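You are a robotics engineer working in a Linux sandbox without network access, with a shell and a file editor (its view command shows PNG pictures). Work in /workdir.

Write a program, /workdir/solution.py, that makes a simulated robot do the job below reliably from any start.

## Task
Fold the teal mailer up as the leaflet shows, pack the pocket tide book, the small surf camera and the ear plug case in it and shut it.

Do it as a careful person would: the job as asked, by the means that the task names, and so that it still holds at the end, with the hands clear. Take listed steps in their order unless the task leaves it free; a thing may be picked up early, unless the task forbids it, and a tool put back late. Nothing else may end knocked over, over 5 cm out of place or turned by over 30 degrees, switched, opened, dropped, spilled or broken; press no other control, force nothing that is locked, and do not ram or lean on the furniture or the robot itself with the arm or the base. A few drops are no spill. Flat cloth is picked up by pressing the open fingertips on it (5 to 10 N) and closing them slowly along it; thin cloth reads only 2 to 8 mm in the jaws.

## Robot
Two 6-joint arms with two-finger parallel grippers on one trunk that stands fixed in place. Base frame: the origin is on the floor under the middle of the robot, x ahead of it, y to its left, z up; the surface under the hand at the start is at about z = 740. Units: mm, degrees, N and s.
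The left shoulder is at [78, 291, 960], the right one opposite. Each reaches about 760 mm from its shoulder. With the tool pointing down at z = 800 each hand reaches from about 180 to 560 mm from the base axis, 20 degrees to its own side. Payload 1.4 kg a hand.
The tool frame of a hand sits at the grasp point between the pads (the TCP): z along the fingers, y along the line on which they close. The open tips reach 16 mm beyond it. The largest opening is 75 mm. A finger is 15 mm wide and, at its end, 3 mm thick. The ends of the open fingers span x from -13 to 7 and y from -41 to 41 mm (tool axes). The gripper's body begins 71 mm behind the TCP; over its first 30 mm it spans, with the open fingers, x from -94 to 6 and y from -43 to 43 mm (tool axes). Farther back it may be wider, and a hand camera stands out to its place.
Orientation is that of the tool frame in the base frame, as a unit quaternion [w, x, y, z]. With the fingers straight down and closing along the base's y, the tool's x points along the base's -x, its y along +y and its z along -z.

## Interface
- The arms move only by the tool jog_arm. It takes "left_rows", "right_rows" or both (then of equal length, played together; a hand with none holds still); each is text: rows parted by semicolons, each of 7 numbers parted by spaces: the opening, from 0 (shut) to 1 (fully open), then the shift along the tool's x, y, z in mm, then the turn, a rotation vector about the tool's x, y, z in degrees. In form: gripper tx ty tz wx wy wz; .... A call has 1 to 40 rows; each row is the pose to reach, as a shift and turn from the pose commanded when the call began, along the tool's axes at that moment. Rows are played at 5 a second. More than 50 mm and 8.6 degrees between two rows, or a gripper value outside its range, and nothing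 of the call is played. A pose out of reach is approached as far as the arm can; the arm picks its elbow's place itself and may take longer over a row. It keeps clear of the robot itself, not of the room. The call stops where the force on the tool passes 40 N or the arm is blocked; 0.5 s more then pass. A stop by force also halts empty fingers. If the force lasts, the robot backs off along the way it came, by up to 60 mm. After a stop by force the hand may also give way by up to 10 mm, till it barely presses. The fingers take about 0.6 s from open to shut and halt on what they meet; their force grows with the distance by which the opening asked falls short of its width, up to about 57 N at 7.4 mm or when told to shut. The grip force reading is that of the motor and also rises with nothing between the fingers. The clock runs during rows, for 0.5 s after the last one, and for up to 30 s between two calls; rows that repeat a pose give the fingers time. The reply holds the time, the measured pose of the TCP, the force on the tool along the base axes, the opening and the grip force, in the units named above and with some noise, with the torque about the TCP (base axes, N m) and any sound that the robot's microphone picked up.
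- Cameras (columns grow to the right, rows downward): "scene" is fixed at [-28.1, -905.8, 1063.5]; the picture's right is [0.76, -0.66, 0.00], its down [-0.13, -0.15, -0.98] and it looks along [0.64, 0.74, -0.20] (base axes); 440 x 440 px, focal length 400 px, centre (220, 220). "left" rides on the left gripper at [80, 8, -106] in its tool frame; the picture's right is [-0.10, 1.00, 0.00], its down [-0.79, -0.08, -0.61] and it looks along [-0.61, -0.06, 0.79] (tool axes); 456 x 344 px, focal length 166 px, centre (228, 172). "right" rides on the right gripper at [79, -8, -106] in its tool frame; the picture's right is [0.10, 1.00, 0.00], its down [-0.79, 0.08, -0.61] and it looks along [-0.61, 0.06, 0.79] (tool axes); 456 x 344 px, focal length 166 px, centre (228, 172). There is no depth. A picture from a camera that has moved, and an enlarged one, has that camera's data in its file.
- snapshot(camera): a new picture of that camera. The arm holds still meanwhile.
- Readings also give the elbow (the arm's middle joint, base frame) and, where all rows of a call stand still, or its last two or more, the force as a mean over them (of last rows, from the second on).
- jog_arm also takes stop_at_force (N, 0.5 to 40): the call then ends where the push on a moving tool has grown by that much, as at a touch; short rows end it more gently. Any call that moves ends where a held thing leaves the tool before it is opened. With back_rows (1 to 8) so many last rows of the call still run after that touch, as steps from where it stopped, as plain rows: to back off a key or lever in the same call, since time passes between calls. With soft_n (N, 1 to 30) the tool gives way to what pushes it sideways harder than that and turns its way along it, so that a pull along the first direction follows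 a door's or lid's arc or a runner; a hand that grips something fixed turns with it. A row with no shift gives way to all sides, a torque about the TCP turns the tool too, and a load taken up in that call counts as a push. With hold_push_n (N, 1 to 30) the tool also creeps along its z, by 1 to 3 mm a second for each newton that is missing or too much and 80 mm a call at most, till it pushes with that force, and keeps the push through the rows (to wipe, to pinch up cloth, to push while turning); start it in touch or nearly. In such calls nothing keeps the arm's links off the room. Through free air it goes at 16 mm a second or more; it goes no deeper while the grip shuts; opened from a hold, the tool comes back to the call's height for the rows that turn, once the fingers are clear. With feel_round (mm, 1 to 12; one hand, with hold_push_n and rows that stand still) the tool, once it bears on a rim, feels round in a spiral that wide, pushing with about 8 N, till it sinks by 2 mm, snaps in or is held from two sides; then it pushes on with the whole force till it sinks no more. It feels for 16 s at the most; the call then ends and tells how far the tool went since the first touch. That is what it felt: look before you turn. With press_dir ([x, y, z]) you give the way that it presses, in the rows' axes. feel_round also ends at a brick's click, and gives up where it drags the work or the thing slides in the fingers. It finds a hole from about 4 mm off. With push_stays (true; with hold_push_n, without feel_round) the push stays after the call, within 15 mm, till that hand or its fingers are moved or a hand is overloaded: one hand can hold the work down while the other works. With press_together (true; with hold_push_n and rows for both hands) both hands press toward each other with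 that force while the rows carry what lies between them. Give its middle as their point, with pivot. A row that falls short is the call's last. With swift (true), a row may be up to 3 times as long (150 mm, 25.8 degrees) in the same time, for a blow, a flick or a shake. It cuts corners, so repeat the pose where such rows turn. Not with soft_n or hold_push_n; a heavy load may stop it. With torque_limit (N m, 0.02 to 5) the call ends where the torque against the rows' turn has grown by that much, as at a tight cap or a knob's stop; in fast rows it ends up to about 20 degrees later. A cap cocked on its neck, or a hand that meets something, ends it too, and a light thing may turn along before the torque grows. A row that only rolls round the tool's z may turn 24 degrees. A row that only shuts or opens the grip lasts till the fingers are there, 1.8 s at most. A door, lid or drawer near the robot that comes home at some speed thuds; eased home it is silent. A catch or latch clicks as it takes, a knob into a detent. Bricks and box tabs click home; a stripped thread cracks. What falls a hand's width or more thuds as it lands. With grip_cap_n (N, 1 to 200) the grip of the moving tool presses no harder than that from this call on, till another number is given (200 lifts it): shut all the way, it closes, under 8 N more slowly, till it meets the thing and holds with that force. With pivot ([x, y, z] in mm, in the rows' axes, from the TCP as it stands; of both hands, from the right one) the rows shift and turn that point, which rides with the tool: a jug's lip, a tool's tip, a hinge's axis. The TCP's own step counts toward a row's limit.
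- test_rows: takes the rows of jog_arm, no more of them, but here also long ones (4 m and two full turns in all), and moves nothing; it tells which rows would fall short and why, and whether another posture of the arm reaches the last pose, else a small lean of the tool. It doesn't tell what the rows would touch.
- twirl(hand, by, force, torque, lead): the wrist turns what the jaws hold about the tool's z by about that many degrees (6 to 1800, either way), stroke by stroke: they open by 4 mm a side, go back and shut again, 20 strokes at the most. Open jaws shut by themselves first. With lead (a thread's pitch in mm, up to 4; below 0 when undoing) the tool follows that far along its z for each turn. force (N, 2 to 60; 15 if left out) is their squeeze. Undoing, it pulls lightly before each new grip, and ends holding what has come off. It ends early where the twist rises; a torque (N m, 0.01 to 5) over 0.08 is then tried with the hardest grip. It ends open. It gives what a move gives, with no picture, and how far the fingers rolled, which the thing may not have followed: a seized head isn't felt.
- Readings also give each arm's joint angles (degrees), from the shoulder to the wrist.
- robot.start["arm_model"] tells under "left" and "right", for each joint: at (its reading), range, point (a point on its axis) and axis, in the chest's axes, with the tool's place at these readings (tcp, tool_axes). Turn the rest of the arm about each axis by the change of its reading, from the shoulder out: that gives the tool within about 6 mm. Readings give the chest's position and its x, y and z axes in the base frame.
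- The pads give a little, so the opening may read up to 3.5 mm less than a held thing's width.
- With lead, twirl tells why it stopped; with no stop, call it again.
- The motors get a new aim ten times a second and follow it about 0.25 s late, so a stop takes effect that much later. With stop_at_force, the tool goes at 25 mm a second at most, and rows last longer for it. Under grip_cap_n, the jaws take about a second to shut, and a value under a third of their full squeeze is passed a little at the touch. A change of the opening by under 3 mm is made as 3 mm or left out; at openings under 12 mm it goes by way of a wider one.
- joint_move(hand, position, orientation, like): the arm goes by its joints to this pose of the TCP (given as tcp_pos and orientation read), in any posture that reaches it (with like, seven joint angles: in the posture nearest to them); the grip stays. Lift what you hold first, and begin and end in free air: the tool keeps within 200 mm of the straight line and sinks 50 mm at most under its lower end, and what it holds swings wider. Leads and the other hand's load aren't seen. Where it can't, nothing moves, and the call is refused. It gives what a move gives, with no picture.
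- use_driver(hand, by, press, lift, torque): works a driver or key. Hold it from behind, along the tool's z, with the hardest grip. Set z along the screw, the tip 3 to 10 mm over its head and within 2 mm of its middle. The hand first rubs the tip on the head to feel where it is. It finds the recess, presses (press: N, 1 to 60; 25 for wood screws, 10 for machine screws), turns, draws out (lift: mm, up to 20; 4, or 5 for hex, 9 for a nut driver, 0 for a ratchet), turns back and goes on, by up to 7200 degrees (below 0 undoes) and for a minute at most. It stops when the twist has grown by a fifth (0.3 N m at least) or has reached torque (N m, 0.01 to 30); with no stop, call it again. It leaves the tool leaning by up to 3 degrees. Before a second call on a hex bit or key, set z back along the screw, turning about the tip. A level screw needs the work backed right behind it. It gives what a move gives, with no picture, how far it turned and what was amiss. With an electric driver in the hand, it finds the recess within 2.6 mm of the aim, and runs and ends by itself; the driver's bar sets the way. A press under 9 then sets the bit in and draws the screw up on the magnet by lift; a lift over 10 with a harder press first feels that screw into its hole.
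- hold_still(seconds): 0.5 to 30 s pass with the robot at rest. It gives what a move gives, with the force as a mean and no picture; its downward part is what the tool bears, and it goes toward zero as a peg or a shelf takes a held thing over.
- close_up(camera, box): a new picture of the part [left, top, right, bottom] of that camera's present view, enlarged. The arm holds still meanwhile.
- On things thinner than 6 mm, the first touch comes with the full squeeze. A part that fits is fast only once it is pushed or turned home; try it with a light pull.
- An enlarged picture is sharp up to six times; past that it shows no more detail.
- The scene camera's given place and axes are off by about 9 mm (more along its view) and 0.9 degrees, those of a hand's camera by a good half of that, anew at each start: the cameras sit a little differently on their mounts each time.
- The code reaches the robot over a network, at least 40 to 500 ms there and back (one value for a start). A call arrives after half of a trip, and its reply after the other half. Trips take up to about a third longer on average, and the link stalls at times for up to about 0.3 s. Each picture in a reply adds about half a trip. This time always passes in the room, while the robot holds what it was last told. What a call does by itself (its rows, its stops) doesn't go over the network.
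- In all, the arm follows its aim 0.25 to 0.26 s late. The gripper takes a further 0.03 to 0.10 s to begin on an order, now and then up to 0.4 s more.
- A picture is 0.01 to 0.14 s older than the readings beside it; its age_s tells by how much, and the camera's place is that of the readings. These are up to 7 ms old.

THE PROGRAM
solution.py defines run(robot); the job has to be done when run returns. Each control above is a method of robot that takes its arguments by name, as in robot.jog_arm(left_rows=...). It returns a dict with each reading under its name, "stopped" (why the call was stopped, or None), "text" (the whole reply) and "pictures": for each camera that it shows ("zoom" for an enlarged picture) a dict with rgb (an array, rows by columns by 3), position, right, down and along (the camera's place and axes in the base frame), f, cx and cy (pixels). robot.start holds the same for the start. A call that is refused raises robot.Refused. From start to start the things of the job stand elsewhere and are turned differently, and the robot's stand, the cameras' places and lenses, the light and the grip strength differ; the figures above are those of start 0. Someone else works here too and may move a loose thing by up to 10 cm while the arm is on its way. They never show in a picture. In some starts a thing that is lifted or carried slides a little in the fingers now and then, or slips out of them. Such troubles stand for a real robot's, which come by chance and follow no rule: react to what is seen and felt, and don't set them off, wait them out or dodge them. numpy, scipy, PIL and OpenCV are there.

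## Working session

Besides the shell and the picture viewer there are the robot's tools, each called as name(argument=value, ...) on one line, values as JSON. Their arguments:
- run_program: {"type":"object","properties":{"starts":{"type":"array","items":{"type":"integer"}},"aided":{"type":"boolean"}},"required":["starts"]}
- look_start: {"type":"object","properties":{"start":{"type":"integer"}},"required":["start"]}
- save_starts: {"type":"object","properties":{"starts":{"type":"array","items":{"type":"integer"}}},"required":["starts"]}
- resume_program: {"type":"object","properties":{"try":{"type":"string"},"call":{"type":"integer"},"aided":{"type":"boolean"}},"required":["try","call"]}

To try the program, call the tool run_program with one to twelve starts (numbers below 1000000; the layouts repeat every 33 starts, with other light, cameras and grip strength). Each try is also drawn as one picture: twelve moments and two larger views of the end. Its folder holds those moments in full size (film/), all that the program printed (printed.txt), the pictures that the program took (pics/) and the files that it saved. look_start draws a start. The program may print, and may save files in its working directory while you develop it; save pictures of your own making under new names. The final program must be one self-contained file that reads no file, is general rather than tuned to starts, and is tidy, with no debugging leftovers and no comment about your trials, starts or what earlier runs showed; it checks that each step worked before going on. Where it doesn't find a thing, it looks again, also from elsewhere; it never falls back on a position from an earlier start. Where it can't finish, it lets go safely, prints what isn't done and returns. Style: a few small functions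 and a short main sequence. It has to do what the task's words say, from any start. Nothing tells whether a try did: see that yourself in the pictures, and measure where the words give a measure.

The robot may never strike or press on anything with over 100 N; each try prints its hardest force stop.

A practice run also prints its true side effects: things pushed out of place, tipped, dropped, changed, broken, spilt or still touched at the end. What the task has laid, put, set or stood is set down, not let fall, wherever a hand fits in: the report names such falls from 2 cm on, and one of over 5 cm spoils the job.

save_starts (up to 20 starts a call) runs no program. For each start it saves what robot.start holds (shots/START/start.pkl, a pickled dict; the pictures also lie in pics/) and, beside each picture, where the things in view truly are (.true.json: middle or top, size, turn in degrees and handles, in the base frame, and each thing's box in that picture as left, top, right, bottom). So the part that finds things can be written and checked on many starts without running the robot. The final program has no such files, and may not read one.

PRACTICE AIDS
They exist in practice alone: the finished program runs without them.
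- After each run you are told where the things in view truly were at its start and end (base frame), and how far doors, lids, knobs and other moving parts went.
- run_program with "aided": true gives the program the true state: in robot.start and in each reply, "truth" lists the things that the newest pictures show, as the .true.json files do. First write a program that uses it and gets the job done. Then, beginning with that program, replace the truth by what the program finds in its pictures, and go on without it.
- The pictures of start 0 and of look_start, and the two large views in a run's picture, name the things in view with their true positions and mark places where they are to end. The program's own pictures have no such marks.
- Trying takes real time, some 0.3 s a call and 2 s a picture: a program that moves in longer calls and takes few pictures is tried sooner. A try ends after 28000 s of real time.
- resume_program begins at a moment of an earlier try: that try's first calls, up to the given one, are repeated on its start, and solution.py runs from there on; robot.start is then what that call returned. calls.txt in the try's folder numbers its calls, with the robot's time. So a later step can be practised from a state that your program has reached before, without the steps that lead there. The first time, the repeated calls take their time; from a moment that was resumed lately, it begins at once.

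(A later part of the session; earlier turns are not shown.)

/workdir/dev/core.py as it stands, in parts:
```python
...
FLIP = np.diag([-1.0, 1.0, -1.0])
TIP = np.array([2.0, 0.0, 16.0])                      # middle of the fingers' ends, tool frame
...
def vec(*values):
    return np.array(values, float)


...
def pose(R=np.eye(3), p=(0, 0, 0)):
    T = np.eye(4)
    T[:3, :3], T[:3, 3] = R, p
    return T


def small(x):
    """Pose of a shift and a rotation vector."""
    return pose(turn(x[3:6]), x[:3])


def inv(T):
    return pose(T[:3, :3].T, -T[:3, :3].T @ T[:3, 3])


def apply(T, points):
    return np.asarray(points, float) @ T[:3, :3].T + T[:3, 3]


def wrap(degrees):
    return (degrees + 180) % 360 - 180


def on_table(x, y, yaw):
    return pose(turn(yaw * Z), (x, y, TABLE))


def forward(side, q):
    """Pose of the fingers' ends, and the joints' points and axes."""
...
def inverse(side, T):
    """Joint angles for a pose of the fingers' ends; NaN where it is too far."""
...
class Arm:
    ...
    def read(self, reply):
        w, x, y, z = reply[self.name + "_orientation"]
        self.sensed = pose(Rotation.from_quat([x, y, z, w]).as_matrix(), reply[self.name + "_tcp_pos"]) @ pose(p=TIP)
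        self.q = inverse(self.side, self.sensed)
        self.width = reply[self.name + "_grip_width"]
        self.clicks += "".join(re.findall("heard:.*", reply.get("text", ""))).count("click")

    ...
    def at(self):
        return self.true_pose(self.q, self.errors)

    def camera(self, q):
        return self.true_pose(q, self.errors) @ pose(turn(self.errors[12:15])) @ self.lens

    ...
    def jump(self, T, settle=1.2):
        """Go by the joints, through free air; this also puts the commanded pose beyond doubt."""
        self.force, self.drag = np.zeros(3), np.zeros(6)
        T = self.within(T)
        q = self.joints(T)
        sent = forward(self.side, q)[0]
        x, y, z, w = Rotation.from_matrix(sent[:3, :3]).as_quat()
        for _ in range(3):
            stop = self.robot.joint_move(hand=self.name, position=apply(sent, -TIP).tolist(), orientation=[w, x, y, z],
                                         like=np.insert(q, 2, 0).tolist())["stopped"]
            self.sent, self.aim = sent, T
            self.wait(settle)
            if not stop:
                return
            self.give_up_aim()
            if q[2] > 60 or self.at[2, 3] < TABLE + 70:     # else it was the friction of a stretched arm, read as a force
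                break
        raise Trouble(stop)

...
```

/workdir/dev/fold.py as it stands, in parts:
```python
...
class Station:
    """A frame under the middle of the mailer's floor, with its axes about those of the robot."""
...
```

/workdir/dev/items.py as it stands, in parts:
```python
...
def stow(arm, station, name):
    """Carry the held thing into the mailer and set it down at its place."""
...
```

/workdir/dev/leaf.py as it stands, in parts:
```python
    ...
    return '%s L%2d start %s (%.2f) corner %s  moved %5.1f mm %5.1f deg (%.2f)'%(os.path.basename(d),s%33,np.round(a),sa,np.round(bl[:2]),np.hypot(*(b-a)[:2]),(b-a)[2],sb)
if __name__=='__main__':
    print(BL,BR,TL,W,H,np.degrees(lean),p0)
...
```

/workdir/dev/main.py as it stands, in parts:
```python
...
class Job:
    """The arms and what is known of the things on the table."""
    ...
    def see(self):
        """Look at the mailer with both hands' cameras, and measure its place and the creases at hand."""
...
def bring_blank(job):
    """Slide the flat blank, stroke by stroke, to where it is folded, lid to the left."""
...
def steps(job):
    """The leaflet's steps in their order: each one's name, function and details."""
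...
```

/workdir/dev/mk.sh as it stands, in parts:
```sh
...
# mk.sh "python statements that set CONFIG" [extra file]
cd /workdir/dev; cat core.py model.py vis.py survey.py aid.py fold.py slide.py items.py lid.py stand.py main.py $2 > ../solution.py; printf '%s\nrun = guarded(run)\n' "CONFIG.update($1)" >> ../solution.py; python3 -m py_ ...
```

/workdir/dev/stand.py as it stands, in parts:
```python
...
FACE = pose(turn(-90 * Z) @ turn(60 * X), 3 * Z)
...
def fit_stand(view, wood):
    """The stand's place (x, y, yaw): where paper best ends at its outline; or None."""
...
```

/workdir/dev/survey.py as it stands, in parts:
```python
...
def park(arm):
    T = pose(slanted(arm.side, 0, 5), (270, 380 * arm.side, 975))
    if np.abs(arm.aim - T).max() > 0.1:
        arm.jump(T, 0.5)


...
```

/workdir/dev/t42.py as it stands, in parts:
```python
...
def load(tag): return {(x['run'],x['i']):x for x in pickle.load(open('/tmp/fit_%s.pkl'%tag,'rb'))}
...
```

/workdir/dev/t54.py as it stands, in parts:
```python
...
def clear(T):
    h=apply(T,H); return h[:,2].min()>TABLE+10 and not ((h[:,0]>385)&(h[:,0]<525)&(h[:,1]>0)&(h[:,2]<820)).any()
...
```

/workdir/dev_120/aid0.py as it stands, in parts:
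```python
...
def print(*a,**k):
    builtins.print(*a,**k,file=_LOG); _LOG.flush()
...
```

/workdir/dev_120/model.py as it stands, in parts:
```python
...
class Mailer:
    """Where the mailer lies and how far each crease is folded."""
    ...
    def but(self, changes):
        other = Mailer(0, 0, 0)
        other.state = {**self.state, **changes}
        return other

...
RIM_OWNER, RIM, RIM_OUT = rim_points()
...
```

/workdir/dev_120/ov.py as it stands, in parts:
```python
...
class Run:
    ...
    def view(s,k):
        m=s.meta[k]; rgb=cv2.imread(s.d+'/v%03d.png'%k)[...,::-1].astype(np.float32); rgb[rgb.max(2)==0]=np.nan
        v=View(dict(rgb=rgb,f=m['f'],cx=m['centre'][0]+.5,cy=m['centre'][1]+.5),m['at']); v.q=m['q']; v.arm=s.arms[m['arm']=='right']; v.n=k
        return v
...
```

```bash
cd /workdir; cat dev/aid.py; cat dev/items.py; cat dev/fin.py; ls runs | tail -20
```

```text
def yaw_of(T): return np.degrees(np.arctan2(T[1, 0], T[0, 0]))
import builtins, pickle
np.set_printoptions(precision=1, suppress=True, linewidth=200)
_LOG = open('log.txt', 'w')
_LAST = {'calls': 0}
def note(*a, **k):
    builtins.print(*a, **k, file=_LOG); _LOG.flush()
def truth(r):
    t = r.get('truth', [])
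    t = t['things'] if isinstance(t, dict) else t
    _LAST.setdefault('things', {}).update({x['name']: x for x in t})
    return {x['name'].replace('teal mailer ', '').replace('teal ', ''): x for x in t}
NAMES = {'front wall': 'front', 'back wall': 'back', 'lid': 'lid', 'tuck flap': 'tuck'}
for _w, _s in (('right', 1), ('left', -1)):
    for _a, _b in (('front ear', 'front ear'), ('back ear', 'back ear'), ('lid wing', 'wing'), ('outer wall', 'outer'), ('wall top', 'top'), ('inner wall', 'inner')):
        NAMES[_w + ' ' + _a] = (_b, _s)
def short(n): return n[:2] if isinstance(n, str) else ('R' if n[1] > 0 else 'L') + ''.join(w[0] for w in n[0].split())
def true_state(r):
    T = truth(r); s = _LAST.setdefault('state', {}); s.update({NAMES[n]: t['now'] for n, t in T.items() if n in NAMES})
    if 'mailer' in T: s.update(x=T['mailer']['centre'][0], y=T['mailer']['centre'][1], yaw=T['mailer']['yaw'])
    return s
def watch(reply, arms):
    _LAST['reply'] = reply; _LAST['t'] = reply['time_s']
    if not _LAST.get('on'): return
    s = _LAST.get('dot', '') + 't%.0f' % reply['time_s']
    for a in arms:
        s += ' %s%s e%s F%s w%.0f' % (a.name[0], a.at[:3, 3].round(1), (a.at - a.aim)[:3, 3].round(1), np.round(reply[a.name + '_wrist_force']), a.width) + ('(%.1f g%.0f)' % (a.width, reply[a.name + '_gripper_force']) if 4 < a.width < 12 else '')
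    if len(arms) == 1 and np.linalg.norm(arms[0].other.force) > 5: s += ' H%s' % np.round(reply[arms[0].other.name + '_wrist_force'])
    T = truth(reply)
    if 'mailer' in T:
        m = T['mailer']; now = vec(*m['centre'][:2], m['yaw'], m['tilt'])
        if np.abs(now - _LAST.get('m', 0)).max() > 1.5: _LAST['m'] = now; s += ' M(%.0f %.0f %.0f t%d)' % tuple(now)
    seen = _LAST.setdefault('seen', {})
    for n in NAMES:
        if n in T and abs(T[n]['now'] - seen.get(n, 0)) > 1.5:
            seen[n] = T[n]['now']; s += ' %s%.0f' % (short(NAMES[n]), seen[n])
    for l in reply['text'].split('\n'):
        if not l.startswith(('left_', 'right_', 'time', 'chest', 'truth', 'stops so far')) and 'joints allow' not in l and l.strip(): s += ' |' + l[:400]
    note(s)
def refresh(robot):
    r = _LAST['reply'] = robot.snapshot(camera='scene'); _LAST['on'] = True
    return r
def save_state(arms, mailer):
    pickle.dump(([(a.errors, a.lens) for a in arms], mailer.state), open('state.pkl', 'wb'))

def boot(robot, path):
    arms = both_arms(robot)
    cal, state = pickle.load(open(path, 'rb'))[:2]
    for a, (e, l) in zip(arms, cal):
        a.errors, a.lens = e, l; a.aim = a.at
    _LAST['on'] = True
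    return arms, Mailer(0, 0, 0).but(state)


def gauge(robot, mailer):
    t = true_state(refresh(robot))
    return mailer.frame @ inv(on_table(t['x'], t['y'], t['yaw']))
def aided(G, robot=None):
    t = true_state(refresh(robot) if robot else _LAST['reply'])
    M = G @ on_table(t['x'], t['y'], t['yaw'])
    return Mailer(0, 0, 0).but({**t, 'x': M[0, 3], 'y': M[1, 3], 'yaw': yaw_of(M)})
def boot18(robot):
    arms, m0 = boot(robot, '/workdir/runs/014_start18/state.pkl')
    G = m0.frame @ inv(on_table(433, 79, 175))
    return arms, G, aided(G, robot)
ITEM_NAMES = {'book': 'pocket tide book', 'camera': 'small surf camera', 'case': 'ear plug case'}
def true_item(G, robot, name):
    truth(refresh(robot)); t = _LAST['things'][ITEM_NAMES[name]]
    M = G @ on_table(*t['centre'][:2], t['yaw'])
    return vec(M[0, 3], M[1, 3], yaw_of(M))


def guarded(f):
    def run(robot):
        try: f(robot)
        except Exception as e:
            import traceback
            note(traceback.format_exc()[-700:]); builtins.print('ERR', repr(e)[:200])
        pickle.dump(list(_LAST.get('things', {}).values()), open('things.pkl', 'wb'))
    return run


def quiet(f, *a, **k):
    before = dict(_LAST.get('seen', {})); note('.>', f.__name__); _LAST['dot'] = '.'
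    try: return f(*a, **k)
    finally:
        _LAST['dot'] = ''
        note(f.__name__, 't%.0f' % _LAST['reply']['time_s'], _LAST.get('m'), ' '.join('%s%.0f' % (short(NAMES[n]), v) for n, v in _LAST.get('seen', {}).items() if abs(v - before.get(n, 0)) > 1.5))
def aim_camera(arm, eye, target, up=Z):
    along = unit(target - eye); right = unit(np.cross(along, up)) ; right = -right
    return pose(np.array([right, np.cross(along, right), along]).T, eye) @ inv(arm.lens)
def zoom(arm, point, half=40):
    v = look(arm); u = v.pixels(point)
    arm.robot.close_up(camera=arm.name, box=[int(u[0] - half), int(u[1] - half * .75), int(u[0] + half), int(u[1] + half * .75)])
def angles(robot, *names, tag='', cams=('scene',)):
    s = {}
    for cam in cams:
        T = truth(robot.snapshot(camera=cam)); s.update({short(NAMES[n]): T[n]['now'] for n in NAMES if n in T})
    note(tag, ' '.join('%s%.1f' % (n, v) for n, v in s.items() if n in names))



CONFIG = dict(truth=False, resume=None, until=None)
_VIEWS = []
def keep(view, reply):
    _LAST['reply'] = reply; true_state(reply)
    view.n = len(_VIEWS); cv2.imwrite('v%03d.png' % view.n, (np.nan_to_num(view.rgb)[..., ::-1].clip(1, 255) * ~np.isnan(view.rgb)).astype(np.uint8))
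    _VIEWS.append(dict(at=view.at, f=view.f, centre=view.centre, arm=view.arm.name, q=view.q))
def true_mailer():
    t = _LAST['state']; M = _LAST['G'] @ on_table(t['x'], t['y'], t['yaw'])
    return Mailer(0, 0, 0).but({**t, 'x': M[0, 3], 'y': M[1, 3], 'yaw': yaw_of(M)})
def record(**k):
    _LAST.setdefault('records', []).append(k); pickle.dump((_VIEWS, _LAST['records']), open('data.pkl', 'wb'))
def surveyed(job):
    t = _LAST.get('state')
    if t and 'x' in t: _LAST['G'] = job.mailer.frame @ inv(on_table(t['x'], t['y'], t['yaw']))
    _LAST['on'] = True; _LAST['dot'] = '.'
    note('edge', job.edge, 'wood', job.wood, 'spots', *[None if p is None else p - (apply(_LAST['G'], _LAST['things'][ITEM_NAMES[n]]['centre'])[:2] if 'G' in _LAST and ITEM_NAMES[n] in _LAST['things'] else 0) for n, p in job.places.items()])
def compare(job, views, fit):
    guess, creases = job.mailer.but(job.coming), list(job.coming)
    t = true_mailer() if 'G' in _LAST else None
    record(kind='mailer', views=[v.n for v in views], told=[v.arm.camera(v.q) for v in views], guess=guess.state, before=job.mailer.state, coming=job.coming, creases=creases, fit=fit.state, true=t and t.state)
    if t is None:
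        note(' see (%.0f %.0f %.0f)' % (fit['x'], fit['y'], fit['yaw']), *['%s%.0f' % (short(n), fit[n]) for n in creases]); return fit
    note(' see (%.0f %.0f %.0f) err(%.0f %.0f %.0f)' % (t['x'], t['y'], t['yaw'], fit['x'] - t['x'], fit['y'] - t['y'], wrap(fit['yaw'] - t['yaw'])), *['%s%.0f/%.0f' % (short(n), t[n], fit[n]) for n in creases])
    return t if CONFIG['truth'] else fit
def item_truth(job, name, place):
    t = _LAST['things'].get(ITEM_NAMES[name])
    if not t or 'G' not in _LAST: return
    p = apply(_LAST['G'], t['centre']); yaw = t['yaw'] + yaw_of(_LAST['G'])
    if place is None: return note('  in box', apply(inv(Station(true_mailer()).frame), p), t['yaw'], t['tilt'])
    record(kind='item', name=name, views=[len(_VIEWS) - 1], true=vec(*p[:2], yaw), fit=place, wood=job.wood)
    note('  err', place[:2] - p[:2], '%.0f' % (wrap(2 * (place[2] - yaw)) / 2))
def staged(job, steps):
    """skips to a saved stage on resume, saves the state before each stage, ends early"""
    start = 0
    if CONFIG['resume']:
        d, start = CONFIG['resume']; st = pickle.load(open('/workdir/runs/%s/stage%02d.pkl' % (d, start), 'rb'))
        start += int(d[:3]) < 81 and start > 5
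        for a, c in zip(job.arms, st['cal']): a.errors, a.lens, a.stated = c; a.aim = a.at
        job.mailer, job.edge, job.wood, job.places = Mailer(0, 0, 0).but(st['mailer']), st['edge'], st['wood'], st['places']
        _LAST.update(st['last']); _LAST['reply'] = job.robot.start
        if CONFIG.get('see'): job.see()
    for k, step in enumerate(steps):
        if k < start: continue
        if CONFIG['until'] and step[0].startswith(CONFIG['until']): return
        if k:
            pickle.dump(dict(cal=[(a.errors, a.lens, a.stated) for a in job.arms], mailer=job.mailer.state, edge=job.edge, wood=job.wood, places=job.places,
                             last={n: v for n, v in _LAST.items() if n not in ('reply', 'records')}), open('stage%02d.pkl' % k, 'wb'))
            note('.stage', k, _LAST['reply'].get('time_s', _LAST['t'] + 0.35))
        yield step
# ---------------------------------------------------------------- the things to pack

SIZES = {"book": (80, 52, 16), "case": (46, 46, 18), "camera": (55, 37, 21)}
# width in the jaws, the hand's pitch and lean, and where it goes down in the mailer and is slid to
PACKING = {"book": (52, 32, 10, (2, -34), (5, -40)),
           "case": (46, 42, 0, (16, 30), (30, 30)),
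           "camera": (58, 19, -5, (-24, 28), (-18.5, 28))}


def has_colour(name, rgb, wood):
    """Which pixels have a thing's colour, judged beside that of the table."""
    red, green, blue = np.moveaxis(np.nan_to_num(rgb / wood, nan=1), -1, 0)
    if name == "book":
        return (green < 0.62 * red) & (red > 0.25)
    if name == "case":
        return (blue < 0.55 * green) & (green > 0.7 * red) & (red > 0.3)
    return (red < 0.43) & (green < 0.54) & (green < 1.7 * red + 0.02)


def spot(name, views, edge, wood, barred=()):
    """Roughly where a thing lies, outside of the barred circles (x, y, radius), or None."""
    step = 3
    colour = table_map(views, lambda rgb: has_colour(name, rgb, wood) * 1.0, TABLE + 12, step)
    bare = table_map(views, lambda rgb: (is_wood(rgb, wood) | (tealness(rgb) > 0.1)) * 1.0, TABLE, step)
    radius = np.hypot(*np.mgrid[-24:25, -24:25]) * step
    disc, ring = [cv2.filter2D(layer, -1, (mask / mask.sum()).astype(np.float32))
                  for layer, mask in ((colour, radius < 22), (bare, (radius > 52) & (radius < 70)))]
    x, y = np.meshgrid(100 + step * np.arange(len(disc)), step * np.arange(disc.shape[1]) - 700, indexing="ij")
    in_reach = (x > edge) * (y > -620) * np.interp(np.hypot(x - 60, np.abs(y) - 300), (600, 720, 721), (1, 0.2, 0))
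    score = disc * np.clip((ring - 0.45) / 0.2, 0, 1) * in_reach
    for circle in barred:
        score *= np.hypot(x - circle[0], y - circle[1]) > circle[2]
    note('  spot', name, '%.2f' % score.max())
    return vec(x.flat[score.argmax()], y.flat[score.argmax()]) if score.max() > 0.1 else None


def locate(name, view, near, wood):
    """A thing's place (x, y, yaw) by the outline of its colour near a point, or None."""
    length, width, height = SIZES[name]
    mask = cv2.morphologyEx(has_colour(name, view.rgb, wood).astype(np.uint8), cv2.MORPH_OPEN, np.ones((2, 2)))
    count, labels, stats, middles = cv2.connectedComponentsWithStats(cv2.morphologyEx(mask, cv2.MORPH_CLOSE, np.ones((9, 9))))
    fits = []
    for index in np.argsort(-stats[1:, 4])[:4] + 1:
        middle = view.on_plane(middles[index], TABLE + height)
        if np.linalg.norm(middle[:2] - near[:2]) > 130:
            continue
        around = np.radians(np.arange(0, 360, 12))
        ways = np.c_[np.cos(around), np.sin(around)]
        shape = ways * 23 if name == "case" else vec(*box(-length / 2, length / 2, -width / 2, width / 2))
        corners = [(*corner, z) for corner in shape for z in (0, height)]
        found = (np.argwhere(labels == index)[:, ::-1] @ ways.T).max(0) + 0.5
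        scale = np.linalg.norm(view.at[:3, 3] - middle) / view.f
        for yaw in (0, 45, 90, 135):
            fit = least_squares(lambda place: ((view.pixels(apply(on_table(*place), corners)) @ ways.T).max(0) - found) * scale,
                                (*middle[:2], yaw), loss="soft_l1", max_nfev=25)
            fits.append((np.abs(fit.fun).mean(), *fit.x))
    note("  located", name, vec(*min(fits)) if fits else None)
    return vec(*min(fits)[1:]) if fits and min(fits)[0] < 3.2 else None


def gripping(arm, point, yaw, pitch, lean=0):
    """The pose with the pads' middle a little above a point."""
    return pose(turn(yaw * Z) @ slanted(arm.side, lean, pitch), point + 9 * Z) @ pose(p=(1, 0, 5))


def grasp(arm, name, place, packing=False):
    """A pose from which the jaws close on a thing, and the thing's width in them; for packing, as it must be held then."""
    x, y, yaw = place
    away = np.degrees(np.arctan2(y - 300 * arm.side, x - 60))
    holds = {"book": [(yaw + by, 52) for by in (0, 180)], "case": [(away + by, 46) for by in (0, 45, -45, 90, -90)],
             "camera": [(yaw + by, 58 if by % 180 else 40) for by in ((90, 270) if packing else (0, 90, 180, 270))]}[name]
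    holds.sort(key=lambda hold: abs(wrap(hold[0] - away)))
    for skew, lean in [(0, 0)] + ([] if packing else [(skew, lean) for skew in (0, 12, -12, 24, -24) for lean in (0, 8, -8)]):
        for pitch in [PACKING[name][1]] if packing else (0, 10, -10, 20, -20, 30, 38, 45):
            for yaw, width in holds:
                T = gripping(arm, vec(x, y, TABLE + abs(lean) / 3), yaw + skew, pitch, lean)
                if arm.reaches(T) and arm.reaches(raised(T, 35)):
                    return T, width
    return None, 0


def hover(arm, place):
    """Look down on a place from nearby."""
    away = np.degrees(np.arctan2(place[1] - 300 * arm.side, place[0] - 60))
    arm.jump(backed(arm.within(gripping(arm, vec(*place[:2], TABLE + 30), away, 0)), 60))
    return look(arm, (114, 20, 342, 192))


def alight(arm, T):
    """Go gently down to a pose, and ease off again should the table be in the way; give the pose reached."""
    arm.move(T, speed=18, rest=2)
    arm.move(raised(T, max(arm.at[2, 3] - T[2, 3], 0) + 2), speed=18)
    return arm.aim


def take(arm, name, T, width):
    """Close the jaws on a thing, make sure by its width that they have it, and lift it."""
    arm.jump(raised(backed(T, 40), 30), 0.5)
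    arm.move((raised(backed(T, 10), 14), 75), speed=80, rest=0)
    clear = alight(arm, T)
    arm.move(*[(clear, opening) for opening in np.arange(67, width - 12, -8)], (clear, 0), rest=3)
    if abs(arm.width - width) > 7:
        raise Trouble(f"the {name} was not between the jaws")
    arm.taken_at = T
    arm.move(raised(T, 16), speed=40, rest=0)


def set_down(arm, T):
    arm.move(raised(T, 5), speed=60, rest=0)
    clear = alight(arm, T)
    arm.taken_at = None
    arm.move(*[(clear, opening) for opening in np.linspace(arm.width + 4, 75, 4)], rest=3)
    lift(arm)


def put_back(arm):
    """Set the held thing down where it was picked up."""
    arm.move(raised(arm.at, TABLE + 100 - arm.at[2, 3]), raised(arm.taken_at, 80), speed=80)
    set_down(arm, arm.taken_at)


def lies_in(name, arm, station, wood):
    """Look down into the mailer; tell whether a thing's colour shows there."""
    length, width, height = SIZES[name]
    arm.jump(station.hand(arm, (-60, arm.side * 20, 215), 0, 10, 60), 0.5)
    arm.move((station.hand(arm, (-10, -arm.side * 22, 150), 0, 8, 90), 0), rest=5)
    view = look(arm, UPPER)
    arm.move(station.hand(arm, (-70, arm.side * 20, 215), 0, 10, 60), rest=0)
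    park(arm)
    inside = np.stack(np.meshgrid(range(-44, 47, 2), range(-76, 77, 2), [BOARD + height]), -1)[:, :, 0]
    rgb = view.colours(view.pixels(apply(station.frame, inside)))
    mask = has_colour(name, rgb, wood) & (rgb[..., 1] < 1.2 * rgb[..., 0]) & (rgb[..., 0] > 8)
    share = 4 * cv2.morphologyEx(mask.astype(np.uint8), cv2.MORPH_OPEN, np.ones((3, 3))).sum() / (length * width)
    note('  share', name, '%.2f' % share, 'v%d' % view.n)
    return share > 0.42


def stow(arm, station, name):
    """Carry the held thing into the mailer and set it down at its place."""
    width, pitch, lean, first, last = PACKING[name]

    def at(place, z):
        z += BOARD + width / 2 * np.sin(np.radians(abs(lean)))
        return station.frame @ gripping(arm, vec(*place, z), 0, pitch, arm.side * lean)

    arm.move(raised(arm.aim, 22), speed=60, rest=0)
    arm.move(at((-40, arm.side * 190), 30), at((-30, arm.side * 170), 80), at(first, 80), speed=150)
    arm.move(at(first, 8), speed=60, rest=0)
    arm.move(at(last, 6), at(last, 0), speed=18)
    arm.taken_at = None
    arm.move((at(last, 0), width + 8), rest=3)
    arm.move(at(last, 30), speed=50, rest=0)
    arm.move(at(first, 85), at((-50, arm.side * 170), 110), speed=150, rest=0)


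"""builds the final, hook-free solution.py"""
import re,ast,sys
parts=[open('/workdir/dev/%s.py'%n).read().strip('\n') for n in 'core model vis survey fold slide items lid stand main'.split()]
s='\n\n\n'.join(parts)+'\n'
def sub(a,b):
    global s
    assert s.count(a)==1,a
    s=s.replace(a,b)
sub('''        reply = self.robot.hold_still(seconds=seconds)
        self.read(reply)
''','''        self.read(self.robot.hold_still(seconds=seconds))
''')
sub(' from watch(reply, list(plans))','')
sub('return view if keep(view, reply) else view','return view')
sub('compare(self, views, fit_mailer(views, self.mailer, self.coming))','fit_mailer(views, self.mailer, self.coming)')
sub('staged(job, steps(job))','steps(job)')
s,n=re.subn(r'note\("TROUBLE".*','print("Trouble:", trouble)',s); assert n==1
sub('note("AGAIN", what)','print(f"Step not achieved at attempt {self.tries + 1}: {what}")')
sub('''    found = lies_in(name, job.arms[0], Station(job.see()), job.wood)
    for each in SIZES if name == "camera" else (): item_truth(job, each, None)
    return found
''','''    return lies_in(name, job.arms[0], Station(job.see()), job.wood)
''')
s=re.sub(r'^ +(note|watch|surveyed|item_truth)\(.*\n','',s,flags=re.M)
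s='''"""Fold the teal mailer up, pack the tide book, the ear plug case and the surf camera in it, and shut it.

The hand cameras find the flat blank, whose known shape also serves to calibrate both arms. One hand then holds the
mailer down while the other bends each crease past square, since the card springs back. After each step a model of
the mailer is fitted to new pictures, and the step is repeated till its folds measure as they should.
"""
'''+s
s=re.sub(r'\n{4,}','\n\n\n',s)
tree=ast.parse(s)
import builtins
defined=set(dir(builtins)); used={}
for node in ast.walk(tree):
    if isinstance(node,(ast.FunctionDef,ast.ClassDef)): defined.add(node.name)
    elif isinstance(node,ast.arg): defined.add(node.arg)
    elif isinstance(node,ast.alias): defined.add(node.asname or node.name)
    elif isinstance(node,ast.ExceptHandler) and node.name: defined.add(node.name)
    elif isinstance(node,ast.Name):
        if isinstance(node.ctx,ast.Store): defined.add(node.id)
        else: used[node.id]=1
    elif isinstance(node,ast.Attribute) and isinstance(node.ctx,ast.Load): used.setdefault('.'+node.attr,1)
print('undefined',[n for n in used if n[0]!='.' and n not in defined])
print('unused',[n for n in defined-set(dir(builtins)) if n not in used and '.'+n not in used])
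print(len(s.split('\n')),'lines, longest',max(map(len,s.split('\n'))))
open(sys.argv[1] if len(sys.argv)>1 else '/workdir/solution.py','w').write(s)
135_start319
135_start321
135_start323
135_start324
135_start325
135_start326
135_start327
135_start328
137_start329
137_start330
137_start331
137_start332
137_start333
137_start334
137_start335
137_start336
137_start337
137_start338
137_start339
137_start340
```

```bash
cd /workdir; cat > dev/env.py <<'EOF'
"""offline: run the folding steps on a perfect robot, record the arms' paths, and test them against the leaflet's stand"""
import sys, inspect
src=''.join(open('/workdir/dev/'+f).read() for f in ('core.py','model.py','vis.py','survey.py','fold.py','slide.py','items.py','lid.py','stand.py','main.py'))
exec(src)
np.set_printoptions(precision=0, suppress=True, linewidth=200)
def note(*a): pass
def watch(*a): pass
_LAST={'t':0}
def compare(job,views,fit): return fit
def item_truth(*a): pass
def look(arm,*a): return None
def fit_mailer(views,m,coming): return m.but(coming)
def cover(*a): return 0
PATH=[]
def where():
    st=[f for f in inspect.stack(0)[2:] if f.function not in ('play','move','jump','follow','<module>','attempt','facing','achieve','jog_arm','joint_move','simulate','<listcomp>','wait')]
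    return '%s:%d'%(st[0].function,st[0].lineno)+('<'+st[1].function if len(st)>1 else '')
class Fake:
    Refused = RuntimeError
    def __init__(s):
        s.T = {n: pose(FLIP, (290, 380 * k, 940)) for n, k in (('left', 1), ('right', -1))}; s.w = {'left': 75, 'right': 75}; s.stage=''
        s.start = s.reply()
    def reply(s):
        r = dict(stopped=None, text='heard: click', time_s=0)
        for n, T in s.T.items():
            x, y, z, w = Rotation.from_matrix(T[:3, :3]).as_quat()
            r.update({n + '_orientation': [w, x, y, z], n + '_tcp_pos': T[:3, 3].tolist(), n + '_grip_width': max(s.w[n],8)})
        return r
    def jog_arm(s, **k):
        w=where()
        for n in s.T:
            if n + '_rows' in k:
                rows = np.array([[float(v) for v in r.split()] for r in k[n + '_rows'].split(';')])
                side=1 if n=='left' else -1
                for r in rows: PATH.append((s.stage,w,side,inverse(side,s.T[n]@small(r[1:])@pose(p=TIP))))
                s.T[n] = s.T[n] @ small(rows[-1][1:]); s.w[n] = rows[-1, 0] * 75
        return s.reply()
    def joint_move(s, hand, position, orientation, like):
        side=1 if hand=='left' else -1; w=where()+' JUMP'
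        a=inverse(side,s.T[hand]@pose(p=TIP))
        s.T[hand] = pose(Rotation.from_quat(orientation[1:] + orientation[:1]).as_matrix(), position)
        b=inverse(side,s.T[hand]@pose(p=TIP))
        for t in np.linspace(0,1,25): PATH.append((s.stage,w if t<1 else w[:-5],side,a+t*(b-a)))
        return s.reply()
    def hold_still(s, **k): return s.reply()
def sphere(n=40):
    k=np.arange(n)+.5; z=1-2*k/n; a=k*2.39996
    return np.c_[np.sqrt(1-z*z)*np.cos(a),np.sqrt(1-z*z)*np.sin(a),z]
SPH=sphere()
g=np.linspace(0,1,5)
HC=np.array([(0,0,0),(0,38,0),(0,-38,0)]+[(x,y,z) for x in (-96,-46,4) for y in (-43,0,43) for z in (-87,-118,-150,-180)]+[(x,y,z) for x in (50,100) for y in (-25,25) for z in (-105,-150)]+[(-46,y,-45) for y in (-20,20)],float)
def body(side,q,r=36):
    T,p,ax=forward(side,q)
    P=[apply(T,HC)]+[c+r*SPH for c in (p[4],(p[3]+p[4])/2,p[3],p[3]*.75+p[2]*.25)]
    return np.concatenate(P)
LAY={6:(435,-109,17),31:(466,-242,14),26:(468,-178,9),25:(475,-177,-17),12:(491,-205,6),9:(500,-219,1),1:(542,-97,14),5:(584,-65,-14),29:(603,-63,-22),21:(548,-189,7),24:(548,-266,0),17:(577,-152,0)}
def depth(P,place):
    """how far (horizontally) points lie behind the face, and how far in from its left edge"""
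    L=apply(inv(on_table(*place)@FACE),P)
    ok=(L[:,0]>-420*0)&(L[:,0]<420)&(L[:,1]<305)
    d=np.where(ok,-L[:,2]/np.sin(np.radians(60)),-999)
    i=d.argmax(); return d[i],L[i,0],L[i,1],i
def simulate(edge=248,only=None,blank=(400,80,0)):
    rob=Fake(); job=Job(rob); job.edge=edge; job.mailer=Mailer(*blank); PATH.clear()
    for a in job.arms: park(a)
    for name,step,*det in steps(job):
        if name.startswith(('finding','setting','placing')): continue
        rob.stage=name; job.coming,job.height,job.from_side={},0,False
        try:
            if name.startswith('packing'):
                for a in job.arms[1:]:
                    a.jump(pose(FLIP,(345,-340,800))); stow(a,Station(job.mailer),name.split()[-1]); park(a)
                job.see()
            else: step(job,*det)
        except Trouble as t: print('TROUBLE',name,t)
    return job
def table(lays=(6,26,25,12,9,31,1,5,21),side=-1,lim=0):
    rows={}
    for stage,w,s,q in PATH:
        if s!=side or np.isnan(q).any(): continue
        P=body(s,q); r=rows.setdefault((stage,w),np.full(len(lays),-999.))
        r[:]=np.maximum(r,[depth(P,LAY[l])[0] for l in lays])
    print(' '*62,np.array(lays,float))
    for (stage,w),r in rows.items():
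        if r.max()>lim: print('%-28s %-33s'%(stage[-28:],w),' '.join('%4.0f'%v if v>-10 else '   .' for v in r))
if __name__=='__main__':
    simulate(); table()
EOF
OMP_NUM_THREADS=1 python3 dev/env.py
```

```text
Traceback (most recent call last):
  File "/workdir/dev/env.py", line 87, in <module>
    simulate(); table()
    ~~~~~~~~^^
  File "/workdir/dev/env.py", line 72, in simulate
    a.jump(pose(FLIP,(345,-340,800))); stow(a,Station(job.mailer),name.split()[-1]); park(a)
    ~~~~~~^^^^^^^^^^^^^^^^^^^^^^^^^^^
  File "<string>", line 223, in jump
  File "/workdir/dev/env.py", line 39, in joint_move
    side=1 if hand=='left' else -1; w=where()+' JUMP'
                                      ~~~~~^^
  File "/workdir/dev/env.py", line 17, in where
    return '%s:%d'%(st[0].function,st[0].lineno)+('<'+st[1].function if len(st)>1 else '')
                    ~~^^^
IndexError: list index out of range
```

```bash
cd /workdir; sed -i "s/    return '%s:%d'%(st\[0\].function/    if not st: return 'top'\n    return '%s:%d'%(st[0].function/" dev/env.py; OMP_NUM_THREADS=1 python3 dev/env.py
```

```text
                                                               [ 6. 26. 25. 12.  9. 31.  1.  5. 21.]
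loosening the front wall     touch:767<break_front JUMP          18    .    .    .    .    .    .    .    .
loosening the front wall     touch:767<break_front                6    .    .    .    .    .    .    .    .
loosening the front wall     press:760<touch                     39    .    .    .    .    .    .    .    .
loosening the front wall     press:761<touch                     62   -7    .    .    .    .    .    .    .
loosening the front wall     lift:772<break_front                55    .    .    .    .    .    .    .    .
loosening the front wall     park:650<break_front JUMP            8    .    .    .    .    .    .    .    .
raising the back wall        touch:767<fold_back JUMP            20    .    .    .    .    .    .    .    .
raising the back wall        touch:767<fold_back                  2    .    .    .    .    .    .    .    .
raising the back wall        press:760<touch                     35    .    .    .    .    .    .    .    .
raising the back wall        press:761<touch                     48    .    .    .    .    .    .    .    .
raising the back wall        lift:772<fold_back                  29    .    .    .    .    .    .    .    .
raising the back wall        park:650<see JUMP                   10    .    .    .    .    .    .    .    .
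raising the front wall       fold_front:847<raise_front JUMP      3   -4   -4    .    .    .    .    .    .
raising the front wall       fold_front:847<raise_front          13    4   -6    .    .    .    .    .    .
raising the front wall       sweep:793<fold_front                69   34   20   -3    .   12    .    .    .
raising the front wall       fold_front:853<raise_front          56    .    .    .    .    .    .    .    .
raising the front wall       fold_front:855<raise_front          47    .    .    .    .    .    .    .    .
raising the front wall       park:650<fold_front JUMP            19   -0    .    .    .    .    .    .    .
folding the right ears       fold_ear:888<fold_ears JUMP         58   51   36   13    .   20    .    .    .
folding the right ears       fold_ear:888<fold_ears              60   54   40   16   -9   23    .    .    .
folding the right ears       fold_ear:889<fold_ears             134   89   57   41   24   61   31   12   -9
folding the right ears       fold_ear:890<fold_ears             122   68    4   31    .    .   18   -3    .
folding the right ears       fold_ear:892<fold_ears              63    .    .    .    .    .    .    .    .
folding the right ears       fold_ear:894<fold_ears              44    .    .    .    .    .    .    .    .
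folding the right ears       fold_ear:895<fold_ears              82   15   -2    .    .    .    .    .    .
folding the right ears       erect:911<fold_ears JUMP            72   63   40   26    2   36    .    .    .
folding the right ears       erect:911<fold_ears                 65   56   31   19   -6   29    .    .    .
folding the right ears       erect:912<fold_ears                146   73   50   27    8   37   40    4    .
folding the right ears       erect:913<fold_ears                145   83    .    .    .    .   39    0    .
folding the right ears       erect:914<fold_ears                139   77   45   31   10   36   34   -2    .
raising the right outer wall touch:767<get_under JUMP            14   -1    .    .    .    .    .    .    .
raising the right outer wall touch:767<get_under                 22   -8    .    .    .    .    .    .    .
raising the right outer wall press:760<touch                     42   12    .    .    .    .    .    .    .
raising the right outer wall press:761<touch                     53   23    .    .    .    .    .    .    .
raising the right outer wall get_under:784<raise_side            77   11    .    .    .    .    .    .    .
raising the right outer wall get_under:785<raise_side            73    .    .    .    .    .    .    .    .
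raising the right outer wall get_under:786<raise_side            23   16   20   -2    .    .    .    .    .
raising the right outer wall sweep:793<raise_side                34   26   22   -6    .   14    .    .    .
raising the right outer wall park:650<raise_outer JUMP            4    2   21    .    .   14    .    .    .
locking the right inner wall roll_wall:935<roll_inner             6   -2    9    .    .   -5    .    .    .
folding the tuck flap        fold_tuck:1235<bend_tuck            20    .    .    .    .    .    .    .    .
folding the tuck flap        fold_tuck:1236<bend_tuck            20    .    .    .    .    .    .    .    .
folding the tuck flap        fold_tuck:1237<bend_tuck            35    .    .    .    .    .    .    .    .
folding the tuck flap        fold_tuck:1238<bend_tuck            60    .    .    .    .    .    .    .    .
folding the tuck flap        fold_tuck:1240<bend_tuck            44    .    .    .    .    .    .    .    .
folding the tuck flap        park:650<bend_tuck JUMP             -9    .    6    .    .   -9    .    .    .
folding the lid's right wing fold_wing:1255<bend_wing JUMP       32   27   20    9    .   23    .    .    .
folding the lid's right wing fold_wing:1255<bend_wing            45   38   24    6    .   18    .    .    .
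folding the lid's right wing fold_wing:1256<bend_wing            97   59   35   19   -1   41   -6    .    .
folding the lid's right wing fold_wing:1257<bend_wing            58   13    .    .    .    .    .    .    .
folding the lid's right wing fold_wing:1259<bend_wing            37    .    .    .    .    .    .    .    .
shutting the lid             touch:767<lead_tuck JUMP            14    .    .    .    .    .    .    .    .
shutting the lid             touch:767<lead_tuck                  2    .    .    .    .    .    .    .    .
shutting the lid             press:760<touch                     22    .    .    .    .    .    .    .    .
shutting the lid             press:761<touch                     30    .    .    .    .    .    .    .    .
shutting the lid             lead_tuck:1296<shut_lid             23    .    .    .    .    .    .    .    .
shutting the lid             lead_tuck:1298<shut_lid JUMP         2    .    .    .    .    .    .    .    .
shutting the lid             press_lid:1264<lead_tuck            15    .    .    .    .    .    .    .    .
shutting the lid             press_lid:1264<shut_lid              3    .    .    .    .    .    .    .    .
```

```bash
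cd /workdir; cat > dev/lay.py <<'EOF'
"""for each layout: blank, edge and stand as the survey of a dev run found them -> lay.pkl"""
import sys,glob,os,pickle
sys.path.insert(0,'/workdir/dev')
exec(open('/workdir/dev/ov.py').read())
out={}
for d in sorted(glob.glob('/workdir/runs/1[0-3]?_start*'),reverse=True):
    L=int(d.split('start')[-1])%33
    if L in out or not os.path.exists(d+'/stage01.pkl') or not os.path.exists(d+'/v004.png'): continue
    out[L]=d
print(sorted(out)); print(open('/workdir/dev/ov.py').read())
EOF
python3 dev/lay.py; cat dev/t56.py; cat dev/t53.py
```

```text
[0, 1, 2, 3, 4, 5, 6, 7, 8, 9, 10, 11, 12, 13, 14, 15, 16, 17, 18, 19, 20, 21, 22, 23, 24, 25, 26, 27, 28, 29, 30, 31, 32]
"""offline views from a run"""
from off import *
import off, pickle, json, glob, os
def keep(*a): pass
off.keep=keep
def rundir(n): return sorted(glob.glob('/workdir/runs/%03d_*'%int(n)))[0] if str(n).isdigit() else '/workdir/runs/'+n
class Run:
    def __init__(s,n):
        s.d=rundir(n); s.meta,s.records=pickle.load(open(s.d+'/data.pkl','rb'))
        s.arms=fake()
        if os.path.exists(s.d+'/stage01.pkl'):
            st=pickle.load(open(s.d+'/stage01.pkl','rb')); s.st=st
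            for a,c in zip(s.arms,st['cal']): a.errors,a.lens=np.r_[c[0],0,0,0][:18],c[1]
    def view(s,k):
        m=s.meta[k]; rgb=cv2.imread(s.d+'/v%03d.png'%k)[...,::-1].astype(np.float32); rgb[rgb.max(2)==0]=np.nan
        v=View(dict(rgb=rgb,f=m['f'],cx=m['centre'][0]+.5,cy=m['centre'][1]+.5),m['at']); v.q=m['q']; v.arm=s.arms[m['arm']=='right']; v.n=k
        return v
def M(state): return Mailer(0,0,0).but(state)
def overlay(v,m,span=3,k=2):
    im=cv2.resize(np.nan_to_num(v.rgb,nan=255).astype(np.uint8),None,fx=k,fy=k); f,p,_,ev=trace(v,m,span)
    for q in v.pixels(rim(m,f)): cv2.circle(im,tuple(np.round((np.clip(q,-9,9999)+.5)*k).astype(int).tolist()),0,(255,255,255))
    for q,w in zip(p,ev):
        if abs(w)>.2: cv2.circle(im,tuple(np.round((q+.5)*k).astype(int).tolist()),1,(255,255,0) if w>0 else (255,0,0))
    return im
def tile(ims,cols,path='/workdir/v/a.png',w=None):
    if w: ims=[cv2.resize(i,(w,i.shape[0]*w//i.shape[1]),interpolation=cv2.INTER_AREA) for i in ims]
    h=max(i.shape[0] for i in ims); W=max(i.shape[1] for i in ims)
    ims=[np.pad(i,((0,h-i.shape[0]),(0,W-i.shape[1]),(0,0))) for i in ims]; ims+=[0*ims[0]]*(-len(ims)%cols)
    cv2.imwrite(path,np.vstack([np.hstack(ims[i:i+cols]) for i in range(0,len(ims),cols)])[...,::-1])

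from off import *
arms=fake()
def hook(place,up,slant,dip,roll,ins=42):
    R=turn(slant*Y)@turn(-dip*Z)@np.array([Z,-Y,X]).T@turn(roll*Z)
    return on_table(*place)@FACE@pose(R,(0,up,-22))@pose(p=ins*Z)
def search(arm,place,d,rolls):
    way=-on_table(*place)[:3,0]*(d+18)
    for slant in range(10,66,5):
        out=[]
        for up,dip,roll in itertools.product((80,120,160,200,240),(15,0,-15,-30),rolls):
            s=hook(place,up,slant,dip,roll); e=pose(p=way)@s; P=[s,backed(s,75),e,backed(e,75)]
            h=np.concatenate([apply(T,HULL) for T in P])
            if np.all(h[:,2]>TABLE+np.where(h[:,1]>-10,85,15)) and all(arm.reaches(T) for T in P): out.append((up,dip,roll))
        if out: return slant,out[:3]
for p,d in [((572,-100,0),135),((590,-110,-3),150),((555,-235,3),90),((565,-170,-4),100),((560,-190,-28),85),((540,-185,-25),65),((565,-200,-4),75),((565,-215,-7),65),((620,-100,4),80),((595,-93,-7),120),((625,-175,-7),160),((600,-70,-16),20),((480,-110,10),45)]:
    print(p,*[(a.name[0],search(a,p,d,(0,))) for a in arms],'\n      ',*[(a.name[0],search(a,p,d,(-90,90,180))) for a in arms])
from ov import *
import off,re
last=[]
off.note=lambda *a: last.append(a)
seen={}
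for d in sorted(glob.glob('/workdir/runs/1[0-3]*/stage01.pkl'),reverse=True):
    n=d.split('/')[-2]; L=int(n.split('start')[1])%33
    if len(seen.get(L,[]))>=2: continue
    try:
        r=Run(n); v=r.view(4); v.at=v.arm.camera(v.q)
        if np.abs(v.at[:3,3]-(330,-318,1060)).max()>90: continue
    except Exception as e: continue
    fit_stand([v],r.st['wood']); seen.setdefault(L,[]).append('e%d %s %s'%(r.st['edge'],last[-1][1].round(),last[-1][2]))
for L in sorted(seen): print(L,*seen[L],sep=' | ')
```

```bash
cd /workdir/dev; cat > lay.py <<'EOF'
"""for each layout: blank, edge and stand as the survey of a dev run found them -> lay.pkl"""
from ov import *
out={}
for d in sorted(glob.glob('/workdir/runs/1[0-3]*/stage01.pkl'),reverse=True):
    n=d.split('/')[-2]; L=int(n.split('start')[1])%33
    if L in out: continue
    try:
        r=Run(n); v=r.view(4); v.at=v.arm.camera(v.q)
        if np.abs(v.at[:3,3]-(330,-318,1060)).max()>90: continue
    except Exception as e: continue
    m=r.st['mailer']; out[L]=dict(run=n,edge=r.st['edge'],blank=vec(m['x'],m['y'],wrap(m['yaw'])),stand=fit_stand(v,r.st['wood']),places=r.st['places'])
for L in sorted(out): o=out[L]; print(L,o['run'],o['edge'],o['blank'].round(),None if o['stand'] is None else o['stand'].round())
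pickle.dump(out,open('lay.pkl','wb'))
EOF
OMP_NUM_THREADS=1 python3 lay.py
```

```text
0 132_start231 316 [507. -31. 142.] [ 805. -181.   -7.]
1 132_start232 212 [ 441.  213. -176.] [542. -97.  14.]
2 131_start200 228 [402. -26. -48.] [ 601. -166.   11.]
3 132_start234 280 [ 403.  119. -109.] [719. -63.   7.]
4 131_start202 316 [521. -10. 124.] [ 704. -194.   -3.]
5 135_start302 188 [335.  43.  44.] [582. -64. -13.]
6 131_start204 180 [314.  41. -75.] [ 436. -109.   17.]
7 131_start205 220 [374. -28. -22.] [ 682. -154.  -10.]
8 135_start305 324 [ 470.  196. -139.] [744. -25.  -5.]
9 131_start207 192 [397. -67. -76.] [ 498. -219.    1.]
10 131_start208 272 [456. 123. -84.] [703. -28. -10.]
11 131_start209 188 [ 403.  209. -133.] [678. -94. -11.]
12 131_start210 184 [282.  -6. -72.] [ 493. -210.    6.]
13 109_start13 268 [ 433.  -17. -110.] [763. -40.  -7.]
14 131_start212 224 [ 393.    9. -119.] [687. -83.   2.]
15 135_start312 204 [377. -41. -68.] [ 660. -204.   -4.]
16 131_start214 320 [ 473.  129. -150.] [ 723. -164.    2.]
17 131_start215 176 [470. 124.  55.] [ 575. -151.    3.]
18 132_start216 232 [442.  86. 176.] [674. -71. -14.]
19 132_start217 280 [515. -18.  51.] [ 699. -114.    0.]
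20 132_start218 212 [ 434.  208. -127.] [ 642. -128.  -11.]
21 135_start318 224 [507.  11.  27.] [ 549. -189.    7.]
22 135_start319 304 [404.  51. -76.] None
23 128_start56 196 [377. 120. 128.] [682.   7.  -7.]
24 135_start321 224 [455. -19.  57.] [ 551. -278.   -3.]
25 128_start58 200 [481.  94. 100.] [ 474. -177.  -17.]
26 135_start323 184 [423. 150. -14.] [ 468. -178.    9.]
27 135_start324 220 [453.  96. -75.] [677. -28. -18.]
28 135_start325 172 [254.   6. -79.] [ 552. -272.    4.]
29 135_start326 192 [338. 176.  42.] [594. -63. -20.]
30 135_start327 212 [472.  95. 152.] [ 719. -111.  -21.]
31 135_start328 176 [480. -54.   2.] [ 468. -241.   14.]
32 132_start230 220 [409.  -7. -32.] [ 703. -126.  -20.]
```

```bash
cd /workdir/dev; cat > env2.py <<'EOF'
"""bring_blank on a perfect robot, against the stand"""
from env import *
import env, pickle
lay=pickle.load(open('/workdir/dev/lay.pkl','rb'))
def blank_depth(place,stand):
    L=apply(inv(on_table(*stand)),apply(on_table(*place),RIM)); ok=(L[:,1]<0)&(L[:,1]>-420)
    return np.where(ok,L[:,0],-999).max()
def go(L):
    o=lay[L]; rob=Fake(); job=Job(rob); job.edge=o['edge']; job.mailer=Mailer(*o['blank']); job.stand=o['stand']; PATH.clear()
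    for a in job.arms: park(a)
    real=slide; log=[]
    def spy(arms,corners,places,edge,*a):
        n=len(PATH); real(arms,corners,places,edge,*a); d={}
        for st,w,s,q in PATH[n:]:
            if not np.isnan(q).any():
                k=('L ' if s>0 else 'R ')+w.split(':')[0]+(' JUMP' if 'JUMP' in w else ''); d[k]=max(d.get(k,-999),depth(body(s,q),o['stand'])[0])
        log.append('    %s->%s blank %.0f '%(places[0],places[-1],max(blank_depth(p,o['stand']) for p in places))+' '.join('%s %.0f'%kv for kv in d.items() if kv[1]>-15))
    env.slide=spy
    ok=bring_blank(job); env.slide=real
    print('L%d'%L,o['edge'],o['stand'],ok); print('\n'.join(log))
for L in [int(a) for a in sys.argv[1:]] or (1,2,5,6,9,12,17,21,24,25,26,28,29,31): go(L)
EOF
OMP_NUM_THREADS=1 python3 env2.py
```

```text
L1 212 [542. -97.  14.] True
    [ 441.  213. -176.]->[ 405.  135. -126.] blank 35 
    [ 405.  135. -126.]->[405. 135.  -0.] blank -999 
    [405. 135.  -0.]->[400.  80.   0.] blank -999 
L2 228 [ 601. -166.   11.] True
    [402. -26. -48.]->[405. 135.   0.] blank -32 
    [405. 135.   0.]->[400.  80.   0.] blank -999 
L5 188 [582. -64. -13.] True
    [335.  43.  44.]->[405. 135.   4.] blank -157 
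    [405. 135.   4.]->[400.  80.   0.] blank -119 
L6 180 [ 436. -109.   17.] True
    [314.  41. -75.]->[405. 135.   0.] blank 43 
    [405. 135.   0.]->[400.  80.   0.] blank -999 R touch JUMP 92
L9 192 [ 498. -219.    1.] True
    [397. -67. -76.]->[405. 135.   0.] blank 3 
    [405. 135.   0.]->[400.  80.   0.] blank -999 
L12 184 [ 493. -210.    6.] True
    [282.  -6. -72.]->[405. 135.   0.] blank -179 
    [405. 135.   0.]->[400.  80.   0.] blank -999 
L17 176 [ 575. -151.    3.] True
    [470. 124.  55.]->[405. 135.   5.] blank -999 
    [405. 135.   5.]->[400.  80.   0.] blank -999 
L21 224 [ 549. -189.    7.] True
    [507.  11.  27.]->[400.  80.   0.] blank -999 
L24 224 [ 551. -278.   -3.] True
    [455. -19.  57.]->[405. 135.   5.] blank -999 
    [405. 135.   5.]->[400.  80.   0.] blank -999 
L25 200 [ 474. -177.  -17.] True
    [481.  94. 100.]->[405. 135.   5.] blank -999 R touch JUMP 23
    [405. 135.   5.]->[400.  80.   0.] blank -999 R touch JUMP -9
L26 184 [ 468. -178.    9.] True
    [423. 150. -14.]->[400.  80.   0.] blank -999 R touch JUMP 17
L28 172 [ 552. -272.    4.] True
    [254.   6. -79.]->[405. 135.   0.] blank -999 
    [405. 135.   0.]->[400.  80.   0.] blank -999 
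L29 192 [594. -63. -20.] True
    [338. 176.  42.]->[405. 135.   5.] blank -178 
    [405. 135.   5.]->[400.  80.   0.] blank -92 
L31 176 [ 468. -241.   14.] True
    [480. -54.   2.]->[400.  80.   0.] blank -999 R touch JUMP 108
```

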